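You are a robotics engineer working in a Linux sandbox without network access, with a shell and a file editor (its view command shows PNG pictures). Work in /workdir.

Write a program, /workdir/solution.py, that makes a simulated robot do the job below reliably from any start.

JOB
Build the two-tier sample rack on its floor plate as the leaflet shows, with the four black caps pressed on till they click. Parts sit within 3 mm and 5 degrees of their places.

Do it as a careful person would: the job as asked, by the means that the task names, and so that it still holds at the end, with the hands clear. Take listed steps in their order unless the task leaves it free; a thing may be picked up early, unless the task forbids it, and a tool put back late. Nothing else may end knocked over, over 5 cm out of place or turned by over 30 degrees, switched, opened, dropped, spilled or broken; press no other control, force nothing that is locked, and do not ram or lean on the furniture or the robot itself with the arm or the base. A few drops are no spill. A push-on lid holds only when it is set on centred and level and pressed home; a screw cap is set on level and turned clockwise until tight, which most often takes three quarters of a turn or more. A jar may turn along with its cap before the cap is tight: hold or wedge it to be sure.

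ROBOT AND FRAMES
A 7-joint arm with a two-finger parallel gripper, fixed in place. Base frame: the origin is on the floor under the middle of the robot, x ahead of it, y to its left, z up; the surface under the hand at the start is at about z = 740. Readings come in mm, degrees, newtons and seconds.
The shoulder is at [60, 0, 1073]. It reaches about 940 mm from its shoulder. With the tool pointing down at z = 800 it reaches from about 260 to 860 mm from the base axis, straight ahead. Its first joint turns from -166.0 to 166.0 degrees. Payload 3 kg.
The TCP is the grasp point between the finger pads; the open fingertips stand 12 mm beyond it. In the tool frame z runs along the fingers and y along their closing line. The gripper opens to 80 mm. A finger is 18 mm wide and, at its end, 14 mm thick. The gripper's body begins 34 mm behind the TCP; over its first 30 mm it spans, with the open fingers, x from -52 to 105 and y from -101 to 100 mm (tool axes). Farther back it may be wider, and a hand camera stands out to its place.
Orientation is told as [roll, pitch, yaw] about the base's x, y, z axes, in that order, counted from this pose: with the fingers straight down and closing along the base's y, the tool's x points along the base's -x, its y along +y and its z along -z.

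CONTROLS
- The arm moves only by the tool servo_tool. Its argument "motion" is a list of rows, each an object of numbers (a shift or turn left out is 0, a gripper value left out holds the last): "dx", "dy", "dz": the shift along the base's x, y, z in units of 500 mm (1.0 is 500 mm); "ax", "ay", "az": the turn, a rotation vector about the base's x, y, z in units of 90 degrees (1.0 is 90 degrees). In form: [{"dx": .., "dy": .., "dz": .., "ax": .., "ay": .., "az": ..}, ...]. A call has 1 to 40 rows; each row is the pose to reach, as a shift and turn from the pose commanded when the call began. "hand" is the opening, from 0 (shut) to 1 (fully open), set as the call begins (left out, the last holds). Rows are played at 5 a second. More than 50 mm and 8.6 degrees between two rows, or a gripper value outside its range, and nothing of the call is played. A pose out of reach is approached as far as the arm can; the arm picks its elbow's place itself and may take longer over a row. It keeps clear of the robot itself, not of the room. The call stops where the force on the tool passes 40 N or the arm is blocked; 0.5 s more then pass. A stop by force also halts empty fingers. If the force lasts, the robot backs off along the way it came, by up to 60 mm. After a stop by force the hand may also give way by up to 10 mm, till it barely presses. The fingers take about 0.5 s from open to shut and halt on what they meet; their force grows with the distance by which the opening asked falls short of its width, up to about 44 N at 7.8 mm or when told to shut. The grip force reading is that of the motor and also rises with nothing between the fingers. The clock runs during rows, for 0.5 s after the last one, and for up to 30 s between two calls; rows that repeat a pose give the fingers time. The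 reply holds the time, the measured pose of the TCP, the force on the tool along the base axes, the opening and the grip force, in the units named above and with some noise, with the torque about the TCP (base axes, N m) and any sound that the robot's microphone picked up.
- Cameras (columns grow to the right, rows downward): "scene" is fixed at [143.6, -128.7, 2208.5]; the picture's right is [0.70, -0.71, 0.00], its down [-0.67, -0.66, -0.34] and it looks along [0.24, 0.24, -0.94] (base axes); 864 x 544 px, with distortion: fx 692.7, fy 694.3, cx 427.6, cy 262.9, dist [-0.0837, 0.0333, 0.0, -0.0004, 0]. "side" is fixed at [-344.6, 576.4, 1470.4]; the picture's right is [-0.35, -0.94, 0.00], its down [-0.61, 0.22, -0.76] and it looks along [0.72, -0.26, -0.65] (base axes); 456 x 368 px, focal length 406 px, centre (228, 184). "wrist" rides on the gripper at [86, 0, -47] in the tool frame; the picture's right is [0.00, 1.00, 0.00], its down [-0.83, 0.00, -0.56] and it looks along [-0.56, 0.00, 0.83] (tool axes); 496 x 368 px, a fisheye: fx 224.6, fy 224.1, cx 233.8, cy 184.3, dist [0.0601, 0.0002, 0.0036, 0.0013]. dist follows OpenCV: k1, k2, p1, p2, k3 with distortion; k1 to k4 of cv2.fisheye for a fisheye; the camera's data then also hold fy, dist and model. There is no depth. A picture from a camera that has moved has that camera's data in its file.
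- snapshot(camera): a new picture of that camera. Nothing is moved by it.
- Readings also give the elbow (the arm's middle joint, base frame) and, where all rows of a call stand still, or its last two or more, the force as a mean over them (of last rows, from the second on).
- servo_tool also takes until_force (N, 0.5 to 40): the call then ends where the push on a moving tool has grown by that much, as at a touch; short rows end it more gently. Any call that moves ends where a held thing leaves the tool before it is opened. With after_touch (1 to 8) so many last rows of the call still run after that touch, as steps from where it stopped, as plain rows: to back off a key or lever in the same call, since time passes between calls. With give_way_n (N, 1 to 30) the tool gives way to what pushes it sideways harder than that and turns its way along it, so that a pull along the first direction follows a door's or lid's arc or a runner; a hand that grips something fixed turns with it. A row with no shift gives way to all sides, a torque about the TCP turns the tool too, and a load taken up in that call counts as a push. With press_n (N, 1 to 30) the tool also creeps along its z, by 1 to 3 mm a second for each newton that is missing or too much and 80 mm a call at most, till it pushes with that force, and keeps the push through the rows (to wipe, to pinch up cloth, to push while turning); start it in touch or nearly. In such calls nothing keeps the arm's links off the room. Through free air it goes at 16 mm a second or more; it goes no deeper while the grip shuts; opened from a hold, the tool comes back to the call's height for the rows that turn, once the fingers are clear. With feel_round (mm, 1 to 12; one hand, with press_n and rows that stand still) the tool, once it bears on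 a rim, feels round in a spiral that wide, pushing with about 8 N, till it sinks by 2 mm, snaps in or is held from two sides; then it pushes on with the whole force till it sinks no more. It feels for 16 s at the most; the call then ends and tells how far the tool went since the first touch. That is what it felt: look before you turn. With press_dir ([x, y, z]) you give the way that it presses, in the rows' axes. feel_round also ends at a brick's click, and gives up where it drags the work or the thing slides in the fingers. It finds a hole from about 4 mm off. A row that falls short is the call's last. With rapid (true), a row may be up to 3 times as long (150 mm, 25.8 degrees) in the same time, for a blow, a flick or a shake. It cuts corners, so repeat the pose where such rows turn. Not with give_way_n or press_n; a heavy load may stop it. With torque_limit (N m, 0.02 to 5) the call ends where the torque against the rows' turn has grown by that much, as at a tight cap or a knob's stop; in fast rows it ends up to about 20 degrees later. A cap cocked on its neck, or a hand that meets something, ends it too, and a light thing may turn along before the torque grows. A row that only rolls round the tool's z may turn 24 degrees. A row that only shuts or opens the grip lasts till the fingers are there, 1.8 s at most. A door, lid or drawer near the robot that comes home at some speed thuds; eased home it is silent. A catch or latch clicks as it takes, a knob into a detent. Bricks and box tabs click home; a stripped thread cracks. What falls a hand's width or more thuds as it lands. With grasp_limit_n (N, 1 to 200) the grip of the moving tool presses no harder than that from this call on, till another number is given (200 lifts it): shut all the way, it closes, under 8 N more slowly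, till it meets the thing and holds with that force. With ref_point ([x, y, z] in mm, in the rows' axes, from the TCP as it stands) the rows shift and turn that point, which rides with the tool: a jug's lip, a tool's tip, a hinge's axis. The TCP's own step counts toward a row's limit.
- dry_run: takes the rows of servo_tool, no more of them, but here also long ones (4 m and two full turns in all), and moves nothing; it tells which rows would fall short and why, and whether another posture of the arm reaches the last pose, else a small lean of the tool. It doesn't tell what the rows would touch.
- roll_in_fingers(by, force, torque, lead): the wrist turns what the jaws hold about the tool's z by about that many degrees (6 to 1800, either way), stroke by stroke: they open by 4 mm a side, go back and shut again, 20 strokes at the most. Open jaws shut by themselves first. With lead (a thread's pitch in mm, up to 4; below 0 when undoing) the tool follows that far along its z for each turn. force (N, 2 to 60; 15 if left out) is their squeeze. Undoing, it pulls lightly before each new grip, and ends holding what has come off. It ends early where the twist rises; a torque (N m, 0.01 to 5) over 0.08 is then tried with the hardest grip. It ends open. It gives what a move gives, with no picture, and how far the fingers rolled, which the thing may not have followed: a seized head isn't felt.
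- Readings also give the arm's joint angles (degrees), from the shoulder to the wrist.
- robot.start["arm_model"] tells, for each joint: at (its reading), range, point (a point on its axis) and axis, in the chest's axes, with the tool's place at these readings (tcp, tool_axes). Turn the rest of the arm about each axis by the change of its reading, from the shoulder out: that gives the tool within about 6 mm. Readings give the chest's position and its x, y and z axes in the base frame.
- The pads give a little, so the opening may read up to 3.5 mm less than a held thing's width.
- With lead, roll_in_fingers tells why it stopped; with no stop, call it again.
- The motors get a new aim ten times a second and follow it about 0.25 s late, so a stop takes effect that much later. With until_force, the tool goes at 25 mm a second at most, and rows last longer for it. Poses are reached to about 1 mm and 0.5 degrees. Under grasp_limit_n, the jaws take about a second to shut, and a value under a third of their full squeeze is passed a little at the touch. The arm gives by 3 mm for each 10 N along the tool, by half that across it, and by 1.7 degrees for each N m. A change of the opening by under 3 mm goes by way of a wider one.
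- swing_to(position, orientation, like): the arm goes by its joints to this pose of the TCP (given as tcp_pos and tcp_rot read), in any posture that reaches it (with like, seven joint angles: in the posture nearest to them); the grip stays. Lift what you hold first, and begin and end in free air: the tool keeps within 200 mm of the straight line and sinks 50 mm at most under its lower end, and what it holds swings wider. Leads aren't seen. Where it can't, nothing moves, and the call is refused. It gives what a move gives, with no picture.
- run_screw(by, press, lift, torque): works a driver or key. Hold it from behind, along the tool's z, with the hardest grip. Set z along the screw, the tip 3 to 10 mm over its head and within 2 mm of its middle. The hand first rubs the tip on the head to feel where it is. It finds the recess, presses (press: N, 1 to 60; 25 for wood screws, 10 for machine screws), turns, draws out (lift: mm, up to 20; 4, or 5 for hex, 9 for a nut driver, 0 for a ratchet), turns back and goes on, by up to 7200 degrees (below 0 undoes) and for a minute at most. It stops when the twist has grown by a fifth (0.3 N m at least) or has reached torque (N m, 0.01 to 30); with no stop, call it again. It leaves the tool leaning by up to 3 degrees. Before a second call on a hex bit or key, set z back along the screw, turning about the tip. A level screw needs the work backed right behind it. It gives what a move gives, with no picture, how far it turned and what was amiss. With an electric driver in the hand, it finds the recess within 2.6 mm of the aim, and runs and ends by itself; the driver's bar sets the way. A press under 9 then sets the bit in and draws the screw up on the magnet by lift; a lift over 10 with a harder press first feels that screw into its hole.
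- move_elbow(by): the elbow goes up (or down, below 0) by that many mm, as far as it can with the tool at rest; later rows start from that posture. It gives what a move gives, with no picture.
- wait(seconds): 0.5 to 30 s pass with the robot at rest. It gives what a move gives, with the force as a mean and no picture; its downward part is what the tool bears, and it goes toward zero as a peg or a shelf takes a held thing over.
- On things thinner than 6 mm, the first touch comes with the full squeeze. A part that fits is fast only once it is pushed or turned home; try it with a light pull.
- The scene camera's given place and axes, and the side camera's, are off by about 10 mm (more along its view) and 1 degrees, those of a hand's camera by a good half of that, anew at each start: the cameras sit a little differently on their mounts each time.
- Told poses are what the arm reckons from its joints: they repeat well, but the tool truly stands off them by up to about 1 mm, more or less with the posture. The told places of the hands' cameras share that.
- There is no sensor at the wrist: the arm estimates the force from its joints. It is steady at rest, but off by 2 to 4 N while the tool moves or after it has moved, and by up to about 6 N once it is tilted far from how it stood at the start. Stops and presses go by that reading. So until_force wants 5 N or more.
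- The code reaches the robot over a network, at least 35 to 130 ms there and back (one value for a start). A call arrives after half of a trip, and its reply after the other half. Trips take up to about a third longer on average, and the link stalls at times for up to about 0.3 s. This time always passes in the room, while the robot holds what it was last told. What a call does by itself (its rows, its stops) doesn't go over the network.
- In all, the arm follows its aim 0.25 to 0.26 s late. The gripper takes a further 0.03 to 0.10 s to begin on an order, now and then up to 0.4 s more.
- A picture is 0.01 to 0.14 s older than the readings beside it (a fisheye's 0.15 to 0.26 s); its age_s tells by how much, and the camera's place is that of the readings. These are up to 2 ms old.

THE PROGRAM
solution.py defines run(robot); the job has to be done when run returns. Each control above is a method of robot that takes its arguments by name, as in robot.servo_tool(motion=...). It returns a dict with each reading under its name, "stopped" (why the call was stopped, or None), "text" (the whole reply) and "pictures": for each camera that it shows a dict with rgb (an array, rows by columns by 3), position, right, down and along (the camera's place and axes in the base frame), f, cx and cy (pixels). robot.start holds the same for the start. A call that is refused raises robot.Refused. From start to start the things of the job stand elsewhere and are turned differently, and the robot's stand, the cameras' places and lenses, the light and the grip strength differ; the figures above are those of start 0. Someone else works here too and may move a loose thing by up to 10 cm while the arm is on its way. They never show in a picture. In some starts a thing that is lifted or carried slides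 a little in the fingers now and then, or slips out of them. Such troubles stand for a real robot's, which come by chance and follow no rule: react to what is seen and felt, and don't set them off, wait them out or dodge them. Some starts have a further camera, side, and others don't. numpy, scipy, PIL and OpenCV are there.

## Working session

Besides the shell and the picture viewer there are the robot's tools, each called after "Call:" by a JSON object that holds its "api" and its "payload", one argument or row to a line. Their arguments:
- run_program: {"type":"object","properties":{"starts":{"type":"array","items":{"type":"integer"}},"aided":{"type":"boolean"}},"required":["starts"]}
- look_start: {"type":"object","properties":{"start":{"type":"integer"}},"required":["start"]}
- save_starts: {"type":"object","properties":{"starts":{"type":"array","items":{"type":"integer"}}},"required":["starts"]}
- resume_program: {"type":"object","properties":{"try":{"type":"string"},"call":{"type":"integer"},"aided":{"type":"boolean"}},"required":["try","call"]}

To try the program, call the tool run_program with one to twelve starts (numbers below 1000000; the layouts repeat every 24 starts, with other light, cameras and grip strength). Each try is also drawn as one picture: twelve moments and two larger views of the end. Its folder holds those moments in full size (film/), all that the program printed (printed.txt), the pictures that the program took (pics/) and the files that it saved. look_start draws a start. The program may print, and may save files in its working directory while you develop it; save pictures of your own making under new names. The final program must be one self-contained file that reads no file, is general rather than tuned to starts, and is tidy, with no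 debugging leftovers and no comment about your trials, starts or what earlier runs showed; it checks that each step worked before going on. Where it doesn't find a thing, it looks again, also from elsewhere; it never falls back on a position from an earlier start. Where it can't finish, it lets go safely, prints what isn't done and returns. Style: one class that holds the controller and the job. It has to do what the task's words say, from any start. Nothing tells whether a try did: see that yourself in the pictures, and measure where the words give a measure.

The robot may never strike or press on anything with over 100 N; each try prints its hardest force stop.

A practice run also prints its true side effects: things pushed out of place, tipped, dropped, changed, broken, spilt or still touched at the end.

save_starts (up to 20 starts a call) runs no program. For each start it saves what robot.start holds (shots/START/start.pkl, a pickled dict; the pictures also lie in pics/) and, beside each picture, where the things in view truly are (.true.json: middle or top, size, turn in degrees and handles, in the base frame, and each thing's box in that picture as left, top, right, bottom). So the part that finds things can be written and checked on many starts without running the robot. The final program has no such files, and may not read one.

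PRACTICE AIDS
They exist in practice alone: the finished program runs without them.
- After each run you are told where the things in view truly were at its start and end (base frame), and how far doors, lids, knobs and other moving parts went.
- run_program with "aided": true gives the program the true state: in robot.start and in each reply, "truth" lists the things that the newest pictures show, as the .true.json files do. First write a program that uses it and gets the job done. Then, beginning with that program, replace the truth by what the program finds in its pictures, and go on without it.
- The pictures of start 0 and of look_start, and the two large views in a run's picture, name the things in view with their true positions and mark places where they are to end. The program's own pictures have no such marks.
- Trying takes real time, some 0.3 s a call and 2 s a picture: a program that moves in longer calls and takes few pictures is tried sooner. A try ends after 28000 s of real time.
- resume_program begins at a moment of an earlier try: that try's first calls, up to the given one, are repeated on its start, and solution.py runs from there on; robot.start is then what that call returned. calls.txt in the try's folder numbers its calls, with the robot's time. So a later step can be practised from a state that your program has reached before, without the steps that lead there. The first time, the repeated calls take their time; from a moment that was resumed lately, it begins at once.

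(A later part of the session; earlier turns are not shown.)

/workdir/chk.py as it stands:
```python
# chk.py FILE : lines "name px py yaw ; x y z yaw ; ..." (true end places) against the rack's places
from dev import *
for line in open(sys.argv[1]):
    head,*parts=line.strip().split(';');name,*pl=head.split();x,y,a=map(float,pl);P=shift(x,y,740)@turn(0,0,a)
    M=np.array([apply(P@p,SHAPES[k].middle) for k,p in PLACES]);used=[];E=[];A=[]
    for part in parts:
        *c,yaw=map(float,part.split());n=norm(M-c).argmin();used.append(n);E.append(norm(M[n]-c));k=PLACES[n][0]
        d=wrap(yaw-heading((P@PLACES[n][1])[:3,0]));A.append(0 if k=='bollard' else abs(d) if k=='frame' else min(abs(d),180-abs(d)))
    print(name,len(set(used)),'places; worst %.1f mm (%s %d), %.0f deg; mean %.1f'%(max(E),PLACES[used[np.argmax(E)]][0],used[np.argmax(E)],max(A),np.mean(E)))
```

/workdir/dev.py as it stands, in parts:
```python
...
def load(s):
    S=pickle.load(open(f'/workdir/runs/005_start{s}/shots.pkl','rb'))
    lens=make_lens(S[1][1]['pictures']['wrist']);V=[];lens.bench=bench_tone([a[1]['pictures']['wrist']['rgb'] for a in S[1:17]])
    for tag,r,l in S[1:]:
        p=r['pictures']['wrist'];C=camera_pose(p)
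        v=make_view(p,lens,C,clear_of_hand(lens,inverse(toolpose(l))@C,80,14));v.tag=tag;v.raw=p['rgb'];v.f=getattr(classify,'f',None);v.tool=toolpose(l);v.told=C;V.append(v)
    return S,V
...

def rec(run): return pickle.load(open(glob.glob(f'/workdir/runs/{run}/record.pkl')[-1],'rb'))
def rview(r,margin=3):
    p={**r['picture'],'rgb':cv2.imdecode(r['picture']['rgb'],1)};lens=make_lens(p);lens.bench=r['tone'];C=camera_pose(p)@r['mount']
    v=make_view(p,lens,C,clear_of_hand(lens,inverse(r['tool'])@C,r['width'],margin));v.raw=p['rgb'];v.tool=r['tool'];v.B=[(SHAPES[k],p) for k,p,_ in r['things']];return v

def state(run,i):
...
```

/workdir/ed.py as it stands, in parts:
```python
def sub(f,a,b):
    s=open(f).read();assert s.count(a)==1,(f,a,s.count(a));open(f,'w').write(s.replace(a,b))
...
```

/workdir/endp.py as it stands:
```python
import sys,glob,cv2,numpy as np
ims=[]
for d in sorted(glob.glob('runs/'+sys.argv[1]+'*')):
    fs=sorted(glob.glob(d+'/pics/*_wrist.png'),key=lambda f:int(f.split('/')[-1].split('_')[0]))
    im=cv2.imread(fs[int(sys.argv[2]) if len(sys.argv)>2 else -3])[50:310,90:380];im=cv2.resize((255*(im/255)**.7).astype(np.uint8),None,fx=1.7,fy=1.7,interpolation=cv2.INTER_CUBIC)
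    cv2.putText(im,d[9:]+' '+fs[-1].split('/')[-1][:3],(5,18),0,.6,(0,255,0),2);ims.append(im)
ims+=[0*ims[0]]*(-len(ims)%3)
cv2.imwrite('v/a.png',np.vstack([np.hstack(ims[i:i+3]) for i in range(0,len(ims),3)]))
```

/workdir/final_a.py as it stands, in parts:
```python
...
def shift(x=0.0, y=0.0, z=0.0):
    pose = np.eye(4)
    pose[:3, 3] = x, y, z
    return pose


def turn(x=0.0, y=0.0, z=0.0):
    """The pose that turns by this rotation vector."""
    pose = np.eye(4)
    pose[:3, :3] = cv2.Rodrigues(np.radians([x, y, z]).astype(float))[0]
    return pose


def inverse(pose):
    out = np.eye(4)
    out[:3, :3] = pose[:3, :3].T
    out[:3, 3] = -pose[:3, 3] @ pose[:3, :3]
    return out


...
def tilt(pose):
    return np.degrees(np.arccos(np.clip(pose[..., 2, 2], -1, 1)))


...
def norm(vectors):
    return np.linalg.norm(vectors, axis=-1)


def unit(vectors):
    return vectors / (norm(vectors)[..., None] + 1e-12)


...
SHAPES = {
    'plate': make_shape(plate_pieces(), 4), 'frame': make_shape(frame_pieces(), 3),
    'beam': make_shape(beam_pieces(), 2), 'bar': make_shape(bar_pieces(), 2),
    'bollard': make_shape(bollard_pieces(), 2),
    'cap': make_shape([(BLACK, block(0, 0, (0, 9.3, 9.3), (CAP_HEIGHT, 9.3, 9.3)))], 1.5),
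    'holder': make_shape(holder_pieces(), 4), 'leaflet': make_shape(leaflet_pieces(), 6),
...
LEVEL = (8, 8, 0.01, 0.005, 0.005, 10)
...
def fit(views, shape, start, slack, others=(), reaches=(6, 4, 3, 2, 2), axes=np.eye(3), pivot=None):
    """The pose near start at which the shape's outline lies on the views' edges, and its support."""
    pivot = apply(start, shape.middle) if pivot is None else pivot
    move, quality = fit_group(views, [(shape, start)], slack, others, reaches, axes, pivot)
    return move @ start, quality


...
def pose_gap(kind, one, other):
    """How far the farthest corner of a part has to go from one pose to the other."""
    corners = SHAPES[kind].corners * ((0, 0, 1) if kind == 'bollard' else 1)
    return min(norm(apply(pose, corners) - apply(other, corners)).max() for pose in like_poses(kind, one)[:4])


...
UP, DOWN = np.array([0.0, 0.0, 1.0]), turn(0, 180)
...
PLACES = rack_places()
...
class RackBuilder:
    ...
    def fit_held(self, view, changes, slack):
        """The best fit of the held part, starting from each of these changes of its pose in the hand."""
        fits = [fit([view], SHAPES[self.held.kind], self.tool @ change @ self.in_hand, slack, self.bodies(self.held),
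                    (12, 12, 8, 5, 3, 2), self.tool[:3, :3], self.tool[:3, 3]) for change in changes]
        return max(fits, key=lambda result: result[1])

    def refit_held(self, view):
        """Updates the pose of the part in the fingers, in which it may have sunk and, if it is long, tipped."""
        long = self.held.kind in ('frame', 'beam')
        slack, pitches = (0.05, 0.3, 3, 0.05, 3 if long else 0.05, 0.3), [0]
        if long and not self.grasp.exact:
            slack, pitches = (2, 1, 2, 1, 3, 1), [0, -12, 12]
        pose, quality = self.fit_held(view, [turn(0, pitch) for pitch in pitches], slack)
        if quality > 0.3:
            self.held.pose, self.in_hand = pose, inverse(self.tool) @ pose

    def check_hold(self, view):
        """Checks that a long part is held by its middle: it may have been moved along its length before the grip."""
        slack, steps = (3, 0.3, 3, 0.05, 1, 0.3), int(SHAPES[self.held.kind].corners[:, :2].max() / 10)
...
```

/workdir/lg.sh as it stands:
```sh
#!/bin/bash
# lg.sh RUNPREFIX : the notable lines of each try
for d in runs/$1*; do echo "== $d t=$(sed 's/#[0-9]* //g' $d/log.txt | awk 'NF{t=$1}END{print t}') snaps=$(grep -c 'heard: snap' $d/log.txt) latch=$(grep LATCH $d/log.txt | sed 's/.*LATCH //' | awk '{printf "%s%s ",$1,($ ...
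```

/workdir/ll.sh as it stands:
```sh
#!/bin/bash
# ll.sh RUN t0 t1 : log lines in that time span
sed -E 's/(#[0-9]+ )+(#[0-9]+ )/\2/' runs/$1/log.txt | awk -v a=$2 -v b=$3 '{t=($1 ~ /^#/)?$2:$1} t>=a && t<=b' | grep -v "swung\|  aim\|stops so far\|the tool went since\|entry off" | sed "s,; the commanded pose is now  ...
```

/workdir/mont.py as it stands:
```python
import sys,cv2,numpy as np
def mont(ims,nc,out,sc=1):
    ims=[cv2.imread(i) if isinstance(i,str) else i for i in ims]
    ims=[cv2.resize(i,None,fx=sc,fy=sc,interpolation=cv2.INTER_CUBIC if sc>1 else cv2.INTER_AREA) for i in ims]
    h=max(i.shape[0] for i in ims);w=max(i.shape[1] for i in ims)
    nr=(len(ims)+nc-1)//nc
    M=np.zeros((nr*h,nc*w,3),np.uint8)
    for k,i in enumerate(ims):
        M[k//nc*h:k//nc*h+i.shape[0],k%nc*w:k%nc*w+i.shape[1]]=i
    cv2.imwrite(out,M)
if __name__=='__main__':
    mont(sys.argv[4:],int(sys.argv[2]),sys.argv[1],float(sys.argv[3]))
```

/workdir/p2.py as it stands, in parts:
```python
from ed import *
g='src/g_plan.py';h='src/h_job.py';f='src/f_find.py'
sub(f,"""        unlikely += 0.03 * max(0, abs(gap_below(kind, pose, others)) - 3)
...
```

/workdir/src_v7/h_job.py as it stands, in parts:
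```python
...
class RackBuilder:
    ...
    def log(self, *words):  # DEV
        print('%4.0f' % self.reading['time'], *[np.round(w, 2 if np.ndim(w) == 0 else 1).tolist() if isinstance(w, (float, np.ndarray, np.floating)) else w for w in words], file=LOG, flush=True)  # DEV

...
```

View /workdir/v/a.png

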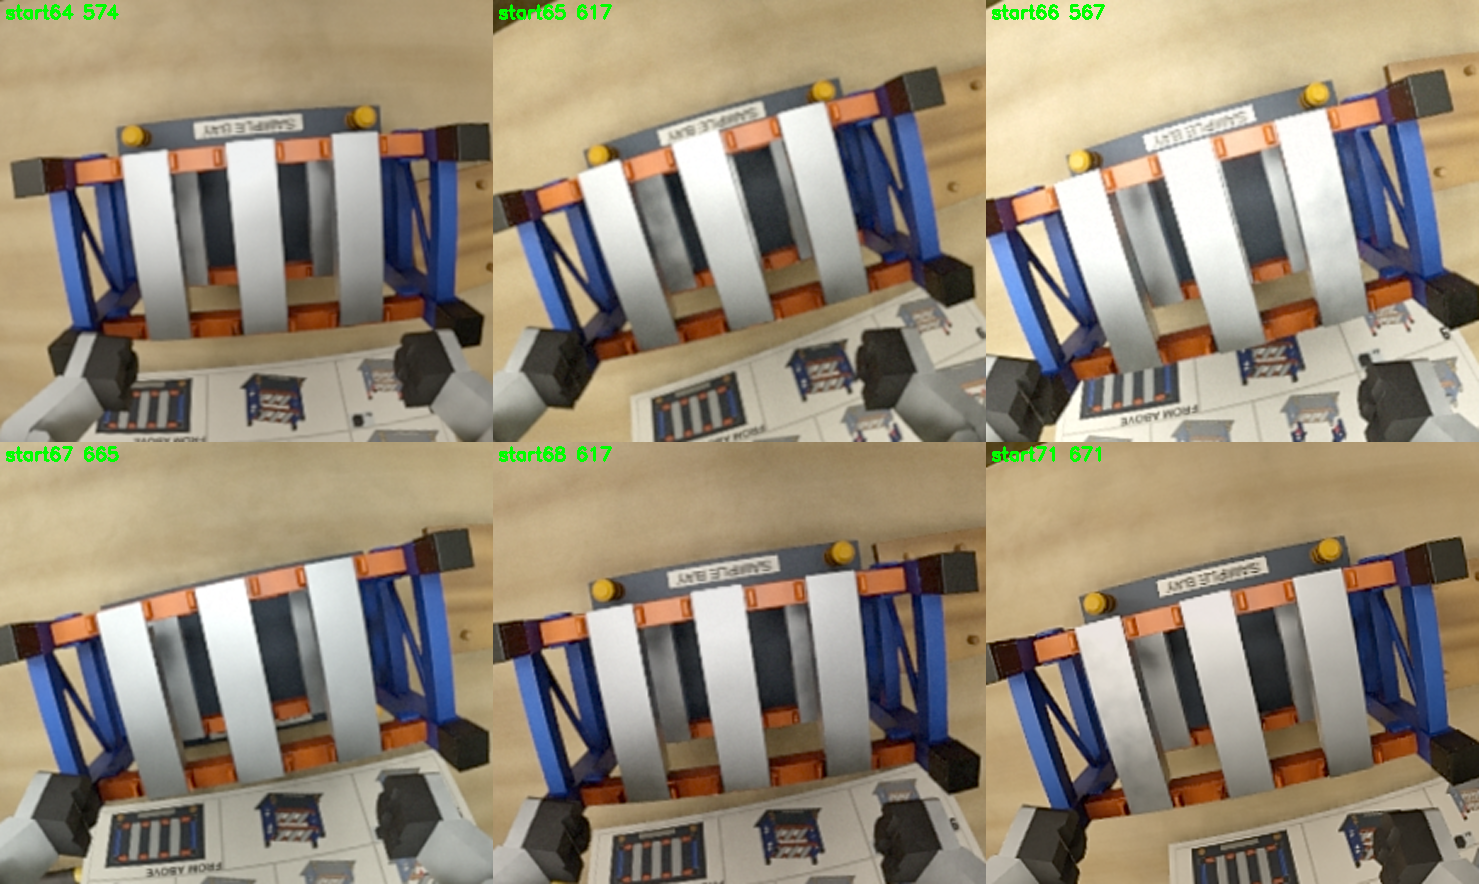

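```bash
cd /workdir; cat > pf.py <<'E'
import sys,cv2,numpy as np
ims=[]
for n in sys.argv[2:]:
    im=cv2.imread(f'runs/{sys.argv[1]}/pics/{n}_wrist.png');im=(255*(im/255)**.75).astype(np.uint8);cv2.putText(im,n,(5,18),0,.6,(0,255,0),2);ims.append(im)
ims+=[0*ims[0]]*(-len(ims)%3)
cv2.imwrite('v/a.png',np.vstack([np.hstack(ims[i:i+3]) for i in range(0,len(ims),3)]))
E
python3 pf.py 035_start67 066 072 080 088 144 665; sed -n 53,90p runs/035_start67/calls.txt | tr '\n' ';'
```

```text
53 117.7 s snapshot;54 121.9 s servo_tool;55 123.3 s servo_tool;56 124.6 s servo_tool;57 128.0 s servo_tool;58 128.0 s snapshot;59 129.3 s servo_tool;60 130.9 s servo_tool;61 133.4 s servo_tool;62 135.0 s servo_tool;63 136.5 s servo_tool;64 136.6 s snapshot;65 137.8 s servo_tool;66 139.4 s servo_tool;67 142.0 s servo_tool;68 143.4 s servo_tool;69 150.0 s servo_tool;70 151.6 s servo_tool;71 151.6 s snapshot;72 152.9 s servo_tool;73 154.5 s servo_tool;74 157.1 s servo_tool;75 158.5 s servo_tool;76 164.4 s servo_tool;77 165.9 s servo_tool;78 167.3 s servo_tool;79 171.5 s servo_tool;80 172.7 s swing_to;81 173.9 s swing_to;82 173.9 s snapshot;83 176.7 s servo_tool;84 178.0 s servo_tool;85 179.3 s servo_tool;86 181.3 s servo_tool;87 182.6 s servo_tool;88 185.8 s servo_tool;89 185.8 s snapshot;90 189.2 s servo_tool;
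```

View /workdir/v/a.png

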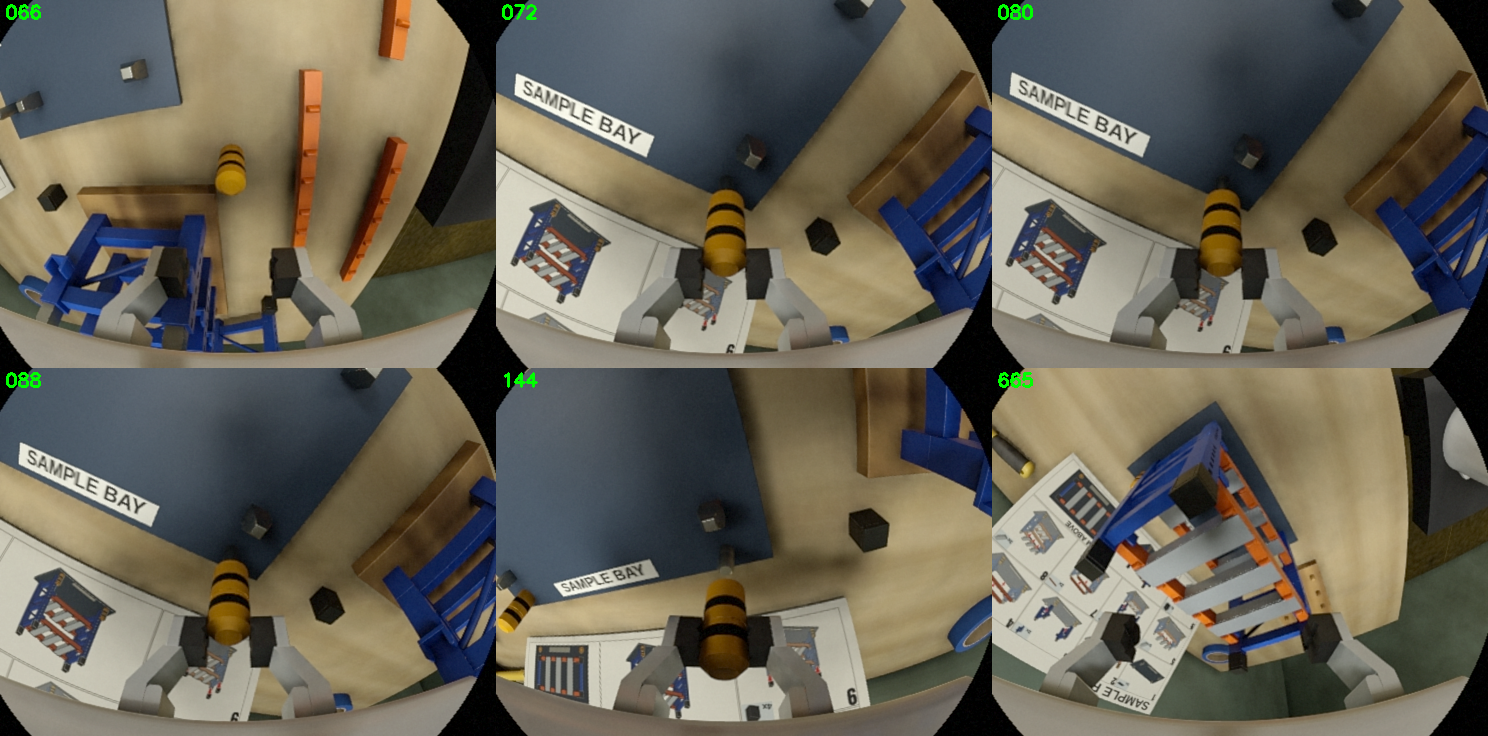

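```bash
cd /workdir; W=260 ./ll.sh 034_start58 785 860 | head -24; cat > t33.py <<'E'
from dev import *
import os
for d in sorted(glob.glob('runs/'+sys.argv[1])):
    if not os.path.exists(d+'/record.pkl'): continue
    R=rec(d[5:])
    for i,r in enumerate(R):
        if not any(r['held']): continue
        n=r['held'].index(True);k=r['things'][n][0]
        b=state(d[5:],i);b.held=b.things[n];T=r['tool'];b.in_hand=inverse(T)@b.held.pose
        b.reading.update(tcp_pos=T[:3,3],tcp_rot=Rotation.from_matrix(T[:3,:3]@np.diag([-1.,1,-1])).as_euler('xyz',degrees=True))
        v=rview(r,2);long=k in('frame','beam');o=[]
        for s in (0,5,10,15):
            p,q=b.fit_held(v,[shift(0,0,s)],(0.05,0.3,3,0.05,3 if long else .05,.3));o+=[(inverse(T)@p@inverse(b.in_hand))[2,3],q]
        print(d[5:],i,k,round(tilt(b.held.pose)),*np.round(o,2),flush=True)
E
export OMP_NUM_THREADS=1 OPENBLAS_NUM_THREADS=1; (timeout 500 python3 t33.py '03[24]*' > o1.txt & timeout 500 python3 t33.py '03[013]*' > o2.txt; wait); cat o1.txt o2.txt > o.txt; python3 - <<'E'
import numpy as np,collections
L=[l.split() for l in open('/workdir/o.txt')];print(len(L))
Z=collections.defaultdict(list)
for l in L:
    a=np.array(l[4:],float).reshape(4,2);b=a[:,1].argmax();Z[l[2]].append(a[0,0])
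    if abs(a[b,0]-a[0,0])>2 and a[b,1]>a[0,1]+.03: print(*l)
for k,z in Z.items(): print(k,np.percentile(z,[0,5,25,50,75,95,100]).round(1))
E
```

```text
 786 seat [-0.0,-0.0,0.9] [-0.6,1.6,-2.4]
 786 centre [-1.0,-0.3] q 0.88
 787 centred [0.0,-0.4,-1.0] [-0.7,0.8,-4.0]
#81  792 rack by [-0.3,0.0,0.0] -0.04 q 0.74
 792 PLACED frame [0.1,0.4,0.0] [-0.0,0.0,0.3] q 0.79
 792 PICK beam tilt 0.0 [222,10,757,-14,4.3,73] grasp [-21,0.0,17] open 30 cost 1.6
#82  805 refit beam None [275,19,740] by 0.32 q 0.87
 806   >> row 3 (row 3: the arm would meet the robot's body; short by 6.0 mm and 0.0 degrees) [300,64,828] 29
 807   >> row 1 (row 1: the arm would meet the robot's body; short by 5.0 mm and 0.0 degrees) [300,64,828] 29
 808   >> row 1 (row 1: the arm would meet the robot's body; short by 5.0 mm and 0.0 degrees) [300,64,828] 29
 809   >> row 1 (row 1: the arm would meet the robot's body; short by 5.0 mm and 0.0 degrees) [300,64,828] 29
 810   >> row 1 (row 1: the arm would meet the robot's body; short by 5.0 mm and 0.0 degrees) [300,64,828] 29
 810   >> row 1 (row 1: the arm would meet the robot's body; short by 5.0 mm and 0.0 degrees) [300,64,828] 29
 811   >> row 1 (row 1: the arm would meet the robot's body; short by 5.0 mm and 0.0 degrees) [300,64,828] 29
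 811 TROUBLE a pose was out of reach 
#87  840 missing {}
 840 PICK beam tilt 0.0 [214,0.7,757,-29,3.4,83] grasp [17,0.0,17] open 30 cost 3.11
#88  858 refit beam None [275,19,740] by 0.71 q 0.89
1059
034_start59 58 cap 0 -1.01 0.12 9.14 0.21 10.07 0.26 15.0 0.16
034_start59 59 cap 0 -1.15 0.15 8.59 0.23 8.61 0.24 14.84 0.23
034_start60 84 bar 0 0.62 0.6 2.89 0.72 9.92 0.05 17.16 0.12
031_start13 49 bar 0 1.48 0.51 1.51 0.53 1.52 0.51 -0.54 0.74
031_start19 109 bar 0 1.6 0.12 1.67 0.12 1.72 0.12 61.65 0.97
bollard [-2.5 -1.3 -1.  -0.7 -0.3  0.1  2.8]
frame [-4.1 -1.2 -0.6 -0.2  0.2  1.6  9.9]
cap [-4.1 -1.6 -1.  -0.6 -0.1  0.5  2.9]
beam [-2.8 -1.3 -0.8 -0.5 -0.1  1.4  3.8]
bar [-3.4 -1.4 -0.7 -0.4  0.2  2.   6.5]
```

```bash
cd /workdir; python3 - <<'E'
from ed import *
f='src/h_job.py'
sub(f,'''        pose, quality = self.fit_held(view, [turn(0, pitch) for pitch in pitches], slack)
''','''        pose, quality = self.fit_held(view, [turn(0, pitch) for pitch in pitches], slack)
        far_down = self.fit_held(view, [shift(0, 0, 6), shift(0, 0, 12)], slack)
        if far_down[1] > max(0.45, quality + 0.1):
            self.log('FAR DOWN', quality, far_down[1], pose_gap(self.held.kind, pose, far_down[0]))  # DEV
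            pose, quality = far_down
''')
E
sed -i 's/TROUBLE|>>/TROUBLE|FAR DOWN|>>/' lg.sh; ./build.sh dev 'DEV.limit=3500'
```

```text
2124 solution.py
```

Call:
{"api": "run_program", "payload": {
  "starts": [67,1000,1001,1002,1003,1004]
}}

```text
start 67: the program ran to its end; ended at 1015 s after 534 calls; force stops 0; side effects: none; picture: runs/036_start67/film.png
truly, at the start (base frame, mm): rack floor plate middle [558.0, -68.0, 756.0], turned 94.0 degrees; end frame middle [515.0, 165.0, 815.0], turned -90.0 degrees; end frame middle [515.0, 227.0, 815.0], turned -90.0 degrees; rack beam middle [368.0, 142.0, 751.0], turned -86.0 degrees; rack beam middle [354.0, -139.0, 751.0], turned -89.0 degrees; deck bar middle [427.0, -288.0, 748.0], turned 178.0 degrees; deck bar middle [542.0, -258.0, 748.0], turned -102.0 degrees; deck bar middle [687.0, -401.0, 748.0], turned -126.0 degrees; end frame middle [515.0, 289.0, 815.0], turned -90.0 degrees; end frame middle [420.0, 425.0, 800.0], turned 117.0 degrees; rack beam middle [285.0, 191.0, 751.0], turned -88.0 degrees; rack beam middle [315.0, -73.0, 751.0], turned -90.0 degrees; deck bar middle [323.0, -296.0, 748.0], turned 92.0 degrees; deck bar middle [388.0, -432.0, 748.0], turned 161.0 degrees; deck bar middle [411.0, -574.0, 748.0], turned 115.0 degrees; guard bollard middle [421.0, 41.0, 763.0], turned -105.0 degrees
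truly, at the end (base frame, mm): rack floor plate middle [558.0, -68.0, 756.0], turned 94.0 degrees; end frame middle [555.0, -172.0, 811.0], turned 94.0 degrees; end frame middle [541.0, 34.0, 811.0], turned -86.0 degrees; rack beam middle [499.0, -72.0, 830.0], turned -86.0 degrees; rack beam middle [498.0, -72.0, 930.0], turned -87.0 degrees; deck bar middle [548.0, -69.0, 831.0], turned -86.0 degrees; deck bar middle [552.0, -126.0, 831.0], turned -86.0 degrees; deck bar middle [548.0, -69.0, 931.0], turned -86.0 degrees; end frame middle [542.0, 34.0, 911.0], turned -86.0 degrees; end frame middle [554.0, -171.0, 911.0], turned 93.0 degrees; rack beam middle [598.0, -66.0, 830.0], turned -86.0 degrees; rack beam middle [598.0, -66.0, 930.0], turned -87.0 degrees; deck bar middle [545.0, -11.0, 831.0], turned 94.0 degrees; deck bar middle [544.0, -12.0, 931.0], turned -86.0 degrees; deck bar middle [551.0, -127.0, 931.0], turned 94.0 degrees; guard bollard middle [635.0, -174.0, 774.0], turned -119.0 degrees
Setback: a beam slipped out of the fingers.
Setback: a cap slipped out of the fingers.
The rack is built.

start 1000: the program ran to its end; ended at 1131 s after 560 calls; force stops 0; side effects: none; picture: runs/036_start1000/film.png
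truly, at the start (base frame, mm): rack floor plate middle [640.0, -50.0, 756.0], turned -90.0 degrees; end frame middle [644.0, 129.0, 808.0], turned 96.0 degrees; end frame middle [816.0, 230.0, 808.0], turned -57.0 degrees; rack beam middle [409.0, 59.0, 751.0], turned -89.0 degrees; rack beam middle [498.0, -225.0, 751.0], turned -93.0 degrees; deck bar middle [610.0, -419.0, 748.0], turned -122.0 degrees; deck bar middle [629.0, -281.0, 748.0], turned -75.0 degrees; deck bar middle [755.0, -448.0, 748.0], turned -58.0 degrees; end frame middle [640.0, 214.0, 808.0], turned -61.0 degrees; end frame middle [627.0, 411.0, 807.0], turned 2.0 degrees; rack beam middle [462.0, 41.0, 751.0], turned -96.0 degrees; rack beam middle [436.0, -186.0, 751.0], turned -96.0 degrees; deck bar middle [782.0, -195.0, 748.0], turned 175.0 degrees; deck bar middle [651.0, -591.0, 748.0], turned 61.0 degrees; deck bar middle [450.0, -399.0, 748.0], turned 133.0 degrees; guard bollard middle [493.0, 329.0, 763.0], turned -70.0 degrees
truly, at the end (base frame, mm): rack floor plate middle [640.0, -50.0, 756.0], turned -90.0 degrees; end frame middle [650.0, -154.0, 811.0], turned 90.0 degrees; end frame middle [650.0, 53.0, 811.0], turned -90.0 degrees; rack beam middle [700.0, -50.0, 930.0], turned -90.0 degrees; rack beam middle [700.0, -50.0, 830.0], turned -90.0 degrees; deck bar middle [650.0, 7.0, 931.0], turned -90.0 degrees; deck bar middle [650.0, -50.0, 931.0], turned -90.0 degrees; deck bar middle [650.0, -108.0, 831.0], turned -91.0 degrees; end frame middle [650.0, -153.0, 911.0], turned 90.0 degrees; end frame middle [650.0, 53.0, 911.0], turned -90.0 degrees; rack beam middle [600.0, -51.0, 930.0], turned -90.0 degrees; rack beam middle [600.0, -50.0, 830.0], turned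 -90.0 degrees; deck bar middle [650.0, -108.0, 931.0], turned 90.0 degrees; deck bar middle [649.0, 8.0, 831.0], turned 90.0 degrees; deck bar middle [649.0, -50.0, 831.0], turned 89.0 degrees; guard bollard middle [571.0, 60.0, 774.0], turned -107.0 degrees
The rack is built.

start 1001: the program ran to its end; ended at 1591 s after 796 calls; force stops 0; side effects: none; picture: runs/036_start1001/film.png
truly, at the start (base frame, mm): rack floor plate middle [543.0, -162.0, 756.0], turned -93.0 degrees; end frame middle [565.0, 65.0, 815.0], turned -90.0 degrees; end frame middle [658.0, 89.0, 800.0], turned -6.0 degrees; rack beam middle [474.0, 13.0, 751.0], turned 178.0 degrees; rack beam middle [416.0, -252.0, 751.0], turned -97.0 degrees; deck bar middle [577.0, -359.0, 748.0], turned -70.0 degrees; deck bar middle [706.0, -470.0, 748.0], turned 39.0 degrees; deck bar middle [586.0, -466.0, 748.0], turned -75.0 degrees; end frame middle [518.0, 335.0, 800.0], turned -139.0 degrees; end frame middle [492.0, 157.0, 808.0], turned -51.0 degrees; rack beam middle [317.0, -64.0, 751.0], turned 91.0 degrees; rack beam middle [335.0, -370.0, 751.0], turned 75.0 degrees; deck bar middle [575.0, -594.0, 748.0], turned -110.0 degrees; deck bar middle [379.0, -620.0, 748.0], turned 91.0 degrees; deck bar middle [461.0, -454.0, 748.0], turned 11.0 degrees; guard bollard middle [728.0, 140.0, 763.0], turned -96.0 degrees
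truly, at the end (base frame, mm): rack floor plate middle [543.0, -162.0, 756.0], turned -93.0 degrees; end frame middle [559.0, -59.0, 811.0], turned -93.0 degrees; end frame middle [547.0, -265.0, 811.0], turned 87.0 degrees; rack beam middle [503.0, -159.0, 830.0], turned 87.0 degrees; rack beam middle [503.0, -158.0, 930.0], turned -93.0 degrees; deck bar middle [550.0, -220.0, 831.0], turned -93.0 degrees; deck bar middle [553.0, -160.0, 931.0], turned 87.0 degrees; deck bar middle [555.0, -104.0, 831.0], turned -93.0 degrees; end frame middle [547.0, -264.0, 911.0], turned 87.0 degrees; end frame middle [559.0, -59.0, 911.0], turned -93.0 degrees; rack beam middle [603.0, -164.0, 930.0], turned 86.0 degrees; rack beam middle [604.0, -165.0, 830.0], turned 87.0 degrees; deck bar middle [549.0, -220.0, 931.0], turned -93.0 degrees; deck bar middle [555.0, -105.0, 931.0], turned 87.0 degrees; deck bar middle [553.0, -163.0, 831.0], turned 87.0 degrees; guard bollard middle [467.0, -268.0, 774.0], turned -89.0 degrees
Setback: a frame slipped out of the fingers.
Setback: the fingers missed a beam.
Setback: a cap slipped out of the fingers.
Setback: a cap seems to be upside down.
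The rack is built.

start 1002: the program ran to its end; ended at 1049 s after 540 calls; force stops 0; side effects: none; picture: runs/036_start1002/film.png
truly, at the start (base frame, mm): rack floor plate middle [587.0, 278.0, 756.0], turned -47.0 degrees; end frame middle [420.0, 429.0, 815.0], turned -48.0 degrees; end frame middle [378.0, 475.0, 815.0], turned -48.0 degrees; rack beam middle [395.0, 232.0, 751.0], turned -58.0 degrees; rack beam middle [531.0, 29.0, 751.0], turned -54.0 degrees; deck bar middle [734.0, 76.0, 748.0], turned -41.0 degrees; deck bar middle [748.0, -155.0, 748.0], turned -16.0 degrees; deck bar middle [922.0, 7.0, 748.0], turned 28.0 degrees; end frame middle [218.0, 538.0, 808.0], turned 57.0 degrees; end frame middle [311.0, 621.0, 808.0], turned -36.0 degrees; rack beam middle [334.0, 181.0, 751.0], turned 133.0 degrees; rack beam middle [571.0, -72.0, 751.0], turned -45.0 degrees; deck bar middle [760.0, 10.0, 748.0], turned -58.0 degrees; deck bar middle [831.0, -74.0, 748.0], turned -127.0 degrees; deck bar middle [881.0, -218.0, 748.0], turned -80.0 degrees; guard bollard middle [260.0, 288.0, 763.0], turned -158.0 degrees
truly, at the end (base frame, mm): rack floor plate middle [587.0, 278.0, 756.0], turned -47.0 degrees; end frame middle [524.0, 360.0, 811.0], turned -47.0 degrees; end frame middle [666.0, 209.0, 811.0], turned 133.0 degrees; rack beam middle [631.0, 319.0, 830.0], turned -47.0 degrees; rack beam middle [631.0, 319.0, 930.0], turned -47.0 degrees; deck bar middle [593.0, 283.0, 931.0], turned -47.0 degrees; deck bar middle [594.0, 284.0, 831.0], turned -47.0 degrees; deck bar middle [553.0, 325.0, 931.0], turned 133.0 degrees; end frame middle [665.0, 209.0, 911.0], turned 134.0 degrees; end frame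 middle [524.0, 359.0, 911.0], turned -47.0 degrees; rack beam middle [558.0, 250.0, 830.0], turned 133.0 degrees; rack beam middle [558.0, 249.0, 930.0], turned -47.0 degrees; deck bar middle [633.0, 242.0, 831.0], turned -47.0 degrees; deck bar middle [553.0, 326.0, 831.0], turned -47.0 degrees; deck bar middle [633.0, 241.0, 931.0], turned -47.0 degrees; guard bollard middle [460.0, 310.0, 774.0], turned -174.0 degrees
Setback: a frame slipped out of the fingers.
The rack is built.

start 1003: the program ran to its end; ended at 993 s after 525 calls; force stops 0; side effects: none; picture: runs/036_start1003/film.png
truly, at the start (base frame, mm): rack floor plate middle [558.0, -68.0, 756.0], turned 94.0 degrees; end frame middle [515.0, 165.0, 815.0], turned -90.0 degrees; end frame middle [515.0, 227.0, 815.0], turned -90.0 degrees; rack beam middle [368.0, 142.0, 751.0], turned -86.0 degrees; rack beam middle [354.0, -139.0, 751.0], turned -89.0 degrees; deck bar middle [427.0, -288.0, 748.0], turned 178.0 degrees; deck bar middle [542.0, -258.0, 748.0], turned -102.0 degrees; deck bar middle [687.0, -401.0, 748.0], turned -126.0 degrees; end frame middle [515.0, 289.0, 815.0], turned -90.0 degrees; end frame middle [420.0, 425.0, 800.0], turned 117.0 degrees; rack beam middle [285.0, 191.0, 751.0], turned -88.0 degrees; rack beam middle [315.0, -73.0, 751.0], turned -90.0 degrees; deck bar middle [323.0, -296.0, 748.0], turned 92.0 degrees; deck bar middle [388.0, -432.0, 748.0], turned 161.0 degrees; deck bar middle [411.0, -574.0, 748.0], turned 115.0 degrees; guard bollard middle [421.0, 41.0, 763.0], turned -105.0 degrees
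truly, at the end (base frame, mm): rack floor plate middle [558.0, -68.0, 756.0], turned 94.0 degrees; end frame middle [555.0, -172.0, 811.0], turned 93.0 degrees; end frame middle [541.0, 34.0, 811.0], turned -86.0 degrees; rack beam middle [498.0, -73.0, 830.0], turned -86.0 degrees; rack beam middle [499.0, -73.0, 930.0], turned -86.0 degrees; deck bar middle [548.0, -70.0, 831.0], turned -86.0 degrees; deck bar middle [551.0, -127.0, 831.0], turned -87.0 degrees; deck bar middle [551.0, -127.0, 931.0], turned -86.0 degrees; end frame middle [542.0, 34.0, 911.0], turned -87.0 degrees; end frame middle [555.0, -173.0, 911.0], turned 94.0 degrees; rack beam middle [598.0, -66.0, 830.0], turned -86.0 degrees; rack beam middle [598.0, -67.0, 930.0], turned -86.0 degrees; deck bar middle [544.0, -12.0, 831.0], turned 94.0 degrees; deck bar middle [548.0, -69.0, 931.0], turned -86.0 degrees; deck bar middle [544.0, -11.0, 931.0], turned 94.0 degrees; guard bollard middle [635.0, -174.0, 774.0], turned -117.0 degrees
Setback: a bar slipped out of the fingers.
Setback: a pose was out of reach.
Setback: a pose was out of reach.
The rack is built.

start 1004: the program ran to its end; ended at 1006 s after 530 calls; force stops 0; side effects: none; picture: runs/036_start1004/film.png
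truly, at the start (base frame, mm): rack floor plate middle [529.0, -82.0, 756.0], turned -91.0 degrees; end frame middle [521.0, 105.0, 815.0], turned -87.0 degrees; end frame middle [347.0, 231.0, 800.0], turned 77.0 degrees; rack beam middle [352.0, -5.0, 751.0], turned -95.0 degrees; rack beam middle [310.0, -199.0, 751.0], turned -89.0 degrees; deck bar middle [501.0, -269.0, 748.0], turned 82.0 degrees; deck bar middle [561.0, -339.0, 748.0], turned -100.0 degrees; deck bar middle [318.0, -377.0, 748.0], turned 162.0 degrees; end frame middle [320.0, 314.0, 800.0], turned 92.0 degrees; end frame middle [568.0, 382.0, 808.0], turned -10.0 degrees; rack beam middle [280.0, 38.0, 751.0], turned 78.0 degrees; rack beam middle [252.0, -241.0, 751.0], turned -85.0 degrees; deck bar middle [392.0, -445.0, 748.0], turned -13.0 degrees; deck bar middle [584.0, -522.0, 748.0], turned 109.0 degrees; deck bar middle [300.0, -545.0, 748.0], turned -29.0 degrees; guard bollard middle [519.0, 388.0, 763.0], turned -83.0 degrees
truly, at the end (base frame, mm): rack floor plate middle [529.0, -82.0, 756.0], turned -91.0 degrees; end frame middle [541.0, 21.0, 811.0], turned -91.0 degrees; end frame middle [538.0, -186.0, 811.0], turned 90.0 degrees; rack beam middle [489.0, -82.0, 830.0], turned -91.0 degrees; rack beam middle [590.0, -82.0, 830.0], turned -91.0 degrees; deck bar middle [539.0, -25.0, 831.0], turned 90.0 degrees; deck bar middle [538.0, -83.0, 831.0], turned -90.0 degrees; deck bar middle [539.0, -139.0, 931.0], turned -90.0 degrees; end frame middle [538.0, -185.0, 911.0], turned 90.0 degrees; end frame middle [541.0, 22.0, 911.0], turned -91.0 degrees; rack beam middle [490.0, -80.0, 930.0], turned 89.0 degrees; rack beam middle [589.0, -83.0, 930.0], turned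 -91.0 degrees; deck bar middle [538.0, -82.0, 931.0], turned 89.0 degrees; deck bar middle [537.0, -139.0, 831.0], turned 90.0 degrees; deck bar middle [541.0, -23.0, 931.0], turned 89.0 degrees; guard bollard middle [458.0, -191.0, 774.0], turned 141.0 degrees
Setback: a frame slipped out of the fingers.
The rack is built.
```

```bash
cd /workdir; N=30 W=190 ./lg.sh 036 | grep -v "aside\|found"; export OMP_NUM_THREADS=1; python3 ev2.py runs/036* | head -6; cat > e36.txt <<'E'
1001 543 -162 -93;559 -59 811 -93;547 -265 811 87;503 -159 830 87;503 -158 930 -93;550 -220 831 -93;553 -160 931 87;555 -104 831 -93;547 -264 911 87;559 -59 911 -93;603 -164 930 86;604 -165 830 87;549 -220 931 -93;555 -105 931 87;553 -163 831 87;467 -268 774 0
1002 587 278 -47;524 360 811 -47;666 209 811 133;631 319 830 -47;631 319 930 -47;593 283 931 -47;594 284 831 -47;553 325 931 133;665 209 911 134;524 359 911 -47;558 250 830 133;558 249 930 -47;633 242 831 -47;553 326 831 -47;633 241 931 -47;460 310 774 0
E
python3 chk.py e36.txt
```

```text
== runs/036_start1000 t=1131 snaps=4 latch=-0.2 1.3 0.3  The rack is built.
#78  807 FAR DOWN 0.36 0.61 4.49
== runs/036_start1001 t=1591 snaps=4 latch=0.0 1.0 1.6  The rack is built.
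 670 TROUBLE a frame slipped out of the fingers 
#83  817 FAR DOWN 0.33 0.46 0.44
 886 TROUBLE the fingers missed a beam 
1170 TROUBLE a cap slipped out of the fingers 
1378 felt [-1.2, 1.2, 20] [-2.4, -1.3, 5.7]
1404 felt [-0.6, 1.3, 20] [-3.9, -1.1, 6.8]
1406 TROUBLE a cap seems to be upside down 
#142 1410 FAR DOWN 0.73 0.93 0.35
== runs/036_start1002 t=1049 snaps=4 latch=1.3 0.0 1.1  The rack is built.
  53 DRAG bar [855, -0.3, 771, -19, -30, 150] [786, 2.5, 771, -21, -29, 147]
 437 TROUBLE a frame slipped out of the fingers 
== runs/036_start1003 t=993 snaps=4 latch=1.2 0.0 1.2  The rack is built.
 500 TROUBLE a bar slipped out of the fingers 
 690   >> out of reach, approached as far as the arm can: row 16 (row 16: joint 1 at its end (1 is at the shoulder); short by 27 mm and 8.0 degrees) [689, -360, 863] 43
 690 TROUBLE a pose was out of reach 
 700 TROUBLE a pose was out of reach 
 701   >> out of reach, approached as far as the arm can: row 3 (row 3: joint 1 at its end (1 is at the shoulder); short by 10 mm and 0.0 degrees) [695, -354, 928] 79
 702   >> out of reach, approached as far as the arm can: row 2 (row 2: joint 1 at its end (1 is at the shoulder); short by 10 mm and 0.0 degrees) [696, -353, 938] 79
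== runs/036_start1004 t=1006 snaps=4 latch=-0.2 -0.1  The rack is built.
 352 TROUBLE a frame slipped out of the fingers 
#54  470 FAR DOWN 0.59 0.76 0.84
#61  529 FAR DOWN 0.25 0.78 2.12
#70  615 FAR DOWN 0.26 0.69 17
== runs/036_start67 t=1015 snaps=4 latch=1.2 -0.3 1.0  The rack is built.
 633 TROUBLE a beam slipped out of the fingers 
 815 TROUBLE a cap slipped out of the fingers 
036_start1000 1 own max 2.2 2 caps 1.5 true max 0.0 plate [-0.12 -0.15] None
036_start1001 1 own max 2.2 13 caps 2.2 true max 0.0 plate [ 0.06 -0.05] None
036_start1002 1 own max 2.4 4 caps 2.2 true max 0.0 plate [-0.04  0.  ] None
036_start1003 -1 own max 2.1 6 caps 3.4 true max 0.0 plate [ 0.09 -0.11] None
036_start1004 1 own max 3.0 2 caps 3.2 true max 0.0 plate [-0.85  0.49] None
036_start67 -1 own max 1.3 0 caps 1.8 true max 0.0 plate [ 0.01 -0.13] None
1001 15 places; worst 2.6 mm (bar 13), 1 deg; mean 1.2
1002 15 places; worst 2.9 mm (bar 14), 1 deg; mean 1.3
```

```bash
cd /workdir; cat > ev4.py <<'E'
from dev import *
import os
D=pickle.load(open('ev2.pkl','rb'));rows=[]
for d in sorted(glob.glob('runs/'+sys.argv[1])):
    run=d[5:]
    if run not in D: continue
    R=rec(run);last={}
    for i,r in enumerate(R[:-1]):
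        if not any(r['held']) or any(R[i+1]['held']): continue
        n=r['held'].index(True);k,p,_=r['things'][n];P=[q for kk,q,_ in r['things'] if kk=='plate'][0]
        if k!='bar': continue
        loc=(inverse(P)@p)[:3,3];num=min(range(20),key=lambda m:norm(PLACES[m][1][:3,3]+(0,0,50)-loc))
        if norm(PLACES[num][1][:3,3]+(0,0,50)-loc)<8: last[num]=(i,n)
    for num,(i,n) in last.items():
        r=R[i];v=rview(r,2);T=r['tool'];p=r['things'][n][1];ih=inverse(T)@p;B=v.B[:n]+v.B[n+1:];P=[q for kk,q,_ in r['things'] if kk=='plate'][0]
        o=[]
        for sl in ((3,.3,3,.05,.05,.3),(3,.3,.05,.05,.05,.3)):
            pp,q=fit([v],SHAPES['bar'],p,sl,B,(12,12,8,5,3,2),T[:3,:3],T[:3,3]);o+=list((inverse(T)@pp@inverse(ih))[:3,3])+[q]
        ax=(inverse(P)@T)[:2,:2];ax=unit(ax.T)
        own,true=ax@D[run][0][num,:2],ax@D[run][0][num,2:4]
        r2=R[i+1];w=rview(r2,5);B2=[b for j,b in enumerate(w.B) if j!=n];ip=[j for j,t in enumerate(r2['things']) if t[0]=='plate'][0]
        Pm,qp=fit([w],SHAPES['plate'],P,LEVEL,[b for j,b in enumerate(w.B) if j!=ip],(6,4,2))
        f,q=fit([w],SHAPES['bar'],Pm@PLACES[num][1],(3,3,.01,.005,.005,1),B2,(6,5,3,2));seen=ax@((inverse(Pm)@f)[:2,3]-PLACES[num][1][:2,3])
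        j=i-1
        while any(R[j]['held']): j-=1
        Tp=R[j]['tool']
        rows.append((run,num,np.r_[own,true,seen,qp,o,T[2,0],Tp[2,0],ax[0]@(0,D[run][1]),r['mount'][:3,3]]))
pickle.dump(rows,open(sys.argv[2],'wb'))
E
export OMP_NUM_THREADS=1 OPENBLAS_NUM_THREADS=1; (python3 ev4.py '03[4]*' a.pkl & python3 ev4.py '03[36]*' b.pkl; wait); python3 - <<'E'
import pickle,numpy as np
np.set_printoptions(suppress=True,precision=2,linewidth=170)
R=pickle.load(open('/workdir/a.pkl','rb'))+pickle.load(open('/workdir/b.pkl','rb'));A=np.array([r[2] for r in R])
N='ownx owny truex truey seenx seeny qp hx hy hz hq hx2 hy2 hz2 hq2 leanput leantake dir mx my mz'.split()
for i,n in enumerate(N):
    ok=~np.isnan(A[:,i]);t=ok&~np.isnan(A[:,2])
    print(n.ljust(9),'mean %.2f sd %.2f'%(A[ok,i].mean(),A[ok,i].std()),'corr ownx %.2f truex %.2f | owny %.2f truey %.2f'%(np.corrcoef(A[ok,i],A[ok,0])[0,1],np.corrcoef(A[t,i],A[t,2])[0,1],np.corrcoef(A[ok,i],A[ok,1])[0,1],np.corrcoef(A[t,i],A[t,3])[0,1]))
for run in sorted({r[0] for r in R}):
    a=np.array([r[2] for r in R if r[0]==run]);print(run[4:],'own',a[:,0].round(1),'seen',a[:,4].round(1),'hx',a[:,7].round(1))
E
```

```text
ownx      mean 0.82 sd 0.77 corr ownx 1.00 truex 0.86 | owny -0.15 truey -0.09
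owny      mean -0.14 sd 0.60 corr ownx -0.15 truex -0.19 | owny 1.00 truey 0.67
truex     mean 0.54 sd 0.80 corr ownx 0.86 truex 1.00 | owny -0.19 truey -0.20
truey     mean 0.15 sd 0.59 corr ownx -0.09 truex -0.20 | owny 0.67 truey 1.00
seenx     mean 0.56 sd 0.67 corr ownx 0.71 truex 0.67 | owny -0.14 truey 0.02
seeny     mean 0.10 sd 0.58 corr ownx -0.01 truex 0.10 | owny 0.78 truey 0.49
qp        mean 0.83 sd 0.06 corr ownx -0.06 truex 0.04 | owny -0.03 truey 0.26
hx        mean 0.74 sd 0.78 corr ownx 0.18 truex 0.24 | owny -0.14 truey 0.27
hy        mean 0.13 sd 0.27 corr ownx 0.09 truex 0.13 | owny 0.22 truey -0.11
hz        mean -0.48 sd 0.64 corr ownx 0.21 truex 0.16 | owny -0.06 truey -0.17
hq        mean 0.80 sd 0.11 corr ownx 0.20 truex -0.08 | owny 0.05 truey -0.02
hx2       mean 0.46 sd 0.77 corr ownx 0.31 truex 0.31 | owny -0.16 truey 0.22
hy2       mean 0.09 sd 0.24 corr ownx 0.06 truex -0.01 | owny 0.12 truey -0.20
hz2       mean -0.00 sd 0.00 corr ownx -0.03 truex 0.17 | owny -0.06 truey -0.11
hq2       mean 0.73 sd 0.14 corr ownx 0.15 truex -0.22 | owny 0.08 truey -0.01
leanput   mean -0.02 sd 0.07 corr ownx -0.08 truex -0.13 | owny 0.07 truey 0.11
leantake  mean -0.02 sd 0.07 corr ownx -0.08 truex -0.12 | owny 0.07 truey 0.09
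dir       mean -1.00 sd 0.00 corr ownx 0.12 truex 0.18 | owny -0.21 truey -0.03
mx        mean 0.50 sd 2.64 corr ownx 0.04 truex -0.25 | owny 0.03 truey 0.10
my        mean 0.35 sd 3.94 corr ownx -0.09 truex 0.16 | owny -0.05 truey 0.19
mz        mean -0.11 sd 6.98 corr ownx 0.15 truex 0.37 | owny 0.14 truey -0.12
start49 own [ 1.9  0.5  0.5  0.4 -0.1  0.4] seen [ 1.3  0.8 -0.1  0.6  0.2  0.3] hx [-0.2  0.3  0.2  0.1 -0.1  1.6]
start50 own [2.2 1.  1.4 1.3 0.6 1.2] seen [ 1.1  0.6 -0.1  0.9  0.7  0.3] hx [ 1.5 -0.3 -0.2 -0.1  0.3  0.6]
start51 own [1.7 0.6 0.5 0.8 1.3 1.4] seen [1.3 0.6 0.3 1.  1.3 1.4] hx [ 1.1 -0.4  1.3  0.1  0.4  0.2]
start52 own [ 2.9  1.3  2.2 -0.2  0.2  1. ] seen [ 2.   0.5  1.7 -0.2  0.3  0.9] hx [2.4 0.7 1.3 1.2 1.1 1.3]
start54 own [1.5 0.9 1.4 1.2 1.4 0.7] seen [0.8 0.4 1.  1.1 0.9 2.1] hx [0.3 0.1 0.3 0.5 0.  0.1]
start55 own [ 1.2 -0.2  1.2  0.3  0.8  0.1] seen [ 0.8 -0.2  0.5  0.1 -0.5  0.4] hx [ 1.7  0.9 -0.2  2.5  1.2  0.6]
start57 own [1.7 0.6 2.  0.6 0.2 0.8] seen [0.8 0.2 1.3 0.6 0.4 1.2] hx [1.  0.8 1.4 1.2 1.8 0.4]
start58 own [ 0.8  0.6  0.4 -0.2 -1.1  0.6] seen [ 0.3  0.1  0.4  0.3 -0.3  1. ] hx [ 1.2  0.6 -0.2  0.  -0.1  0.9]
start59 own [ 0.7  0.8 -0.   0.2 -0.2 -0.4] seen [-0.   0.4 -0.7  0.5  0.6 -0.4] hx [ 0.   0.1  1.1  3.1  0.7 -0.4]
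start60 own [1.6 0.9 0.9 0.7 2.  1.1] seen [1.2 0.5 0.5 0.3 1.2 2.3] hx [0.6 0.4 1.9 0.5 0.4 0.3]
start61 own [ 1.7  1.6  1.6  0.1 -0.1  0.4] seen [ 0.6  0.5  1.   0.7 -0.2  0. ] hx [ 1.4  1.4  0.9 -0.6 -0.3 -1.6]
start62 own [ 0.5  0.4  0.1 -0.1  1.1 -0.7] seen [-0.7  0.4 -0.  -0.3  0.4 -0.2] hx [-0.8  0.2  1.   0.5  0.4  1.2]
start63 own [1.1 0.3 1.5 0.2 0.3 0.6] seen [0.4 0.3 1.1 0.3 0.5 0.9] hx [1.2 0.7 1.5 1.1 0.8 0.2]
start1000 own [ 1.8  1.9  0.3 -0.4 -0.3  0.4] seen [ 0.5  2.6 -0.9 -0.5  0.3  0.2] hx [ 1.   0.2 -0.2  0.4  0.1  1.3]
start1001 own [ 0.4  1.7 -0.  -0.2  1.8  0.5] seen [ 0.2  1.2  0.2 -0.6  1.8 -0.2] hx [0.9 1.3 1.1 1.3 2.  1.4]
start1002 own [1.4 2.4 1.5 1.2 1.2 1.8] seen [-0.   1.1  0.5  0.5  1.   2.4] hx [-0.1  1.3  1.3  0.1 -0.5 -0.5]
start1003 own [0.8 0.4 1.1 0.5 1.4 0.9] seen [0.9 1.  0.9 0.3 1.7 0.7] hx [0.2 1.9 1.4 1.4 2.5 1.6]
start1004 own [ 2.4  2.   2.2  1.5 -0.5  0. ] seen [ 1.5  1.2  1.2  1.4 -0.2 -0.6] hx [2.3 2.1 0.8 0.6 1.1 1.1]
start67 own [ 0.6 -0.8  0.5  0.2  1.   0.2] seen [ 0.  -0.2 -0.2 -0.2  0.7  0.2] hx [0.3 0.8 0.5 0.9 1.3 1.7]
```

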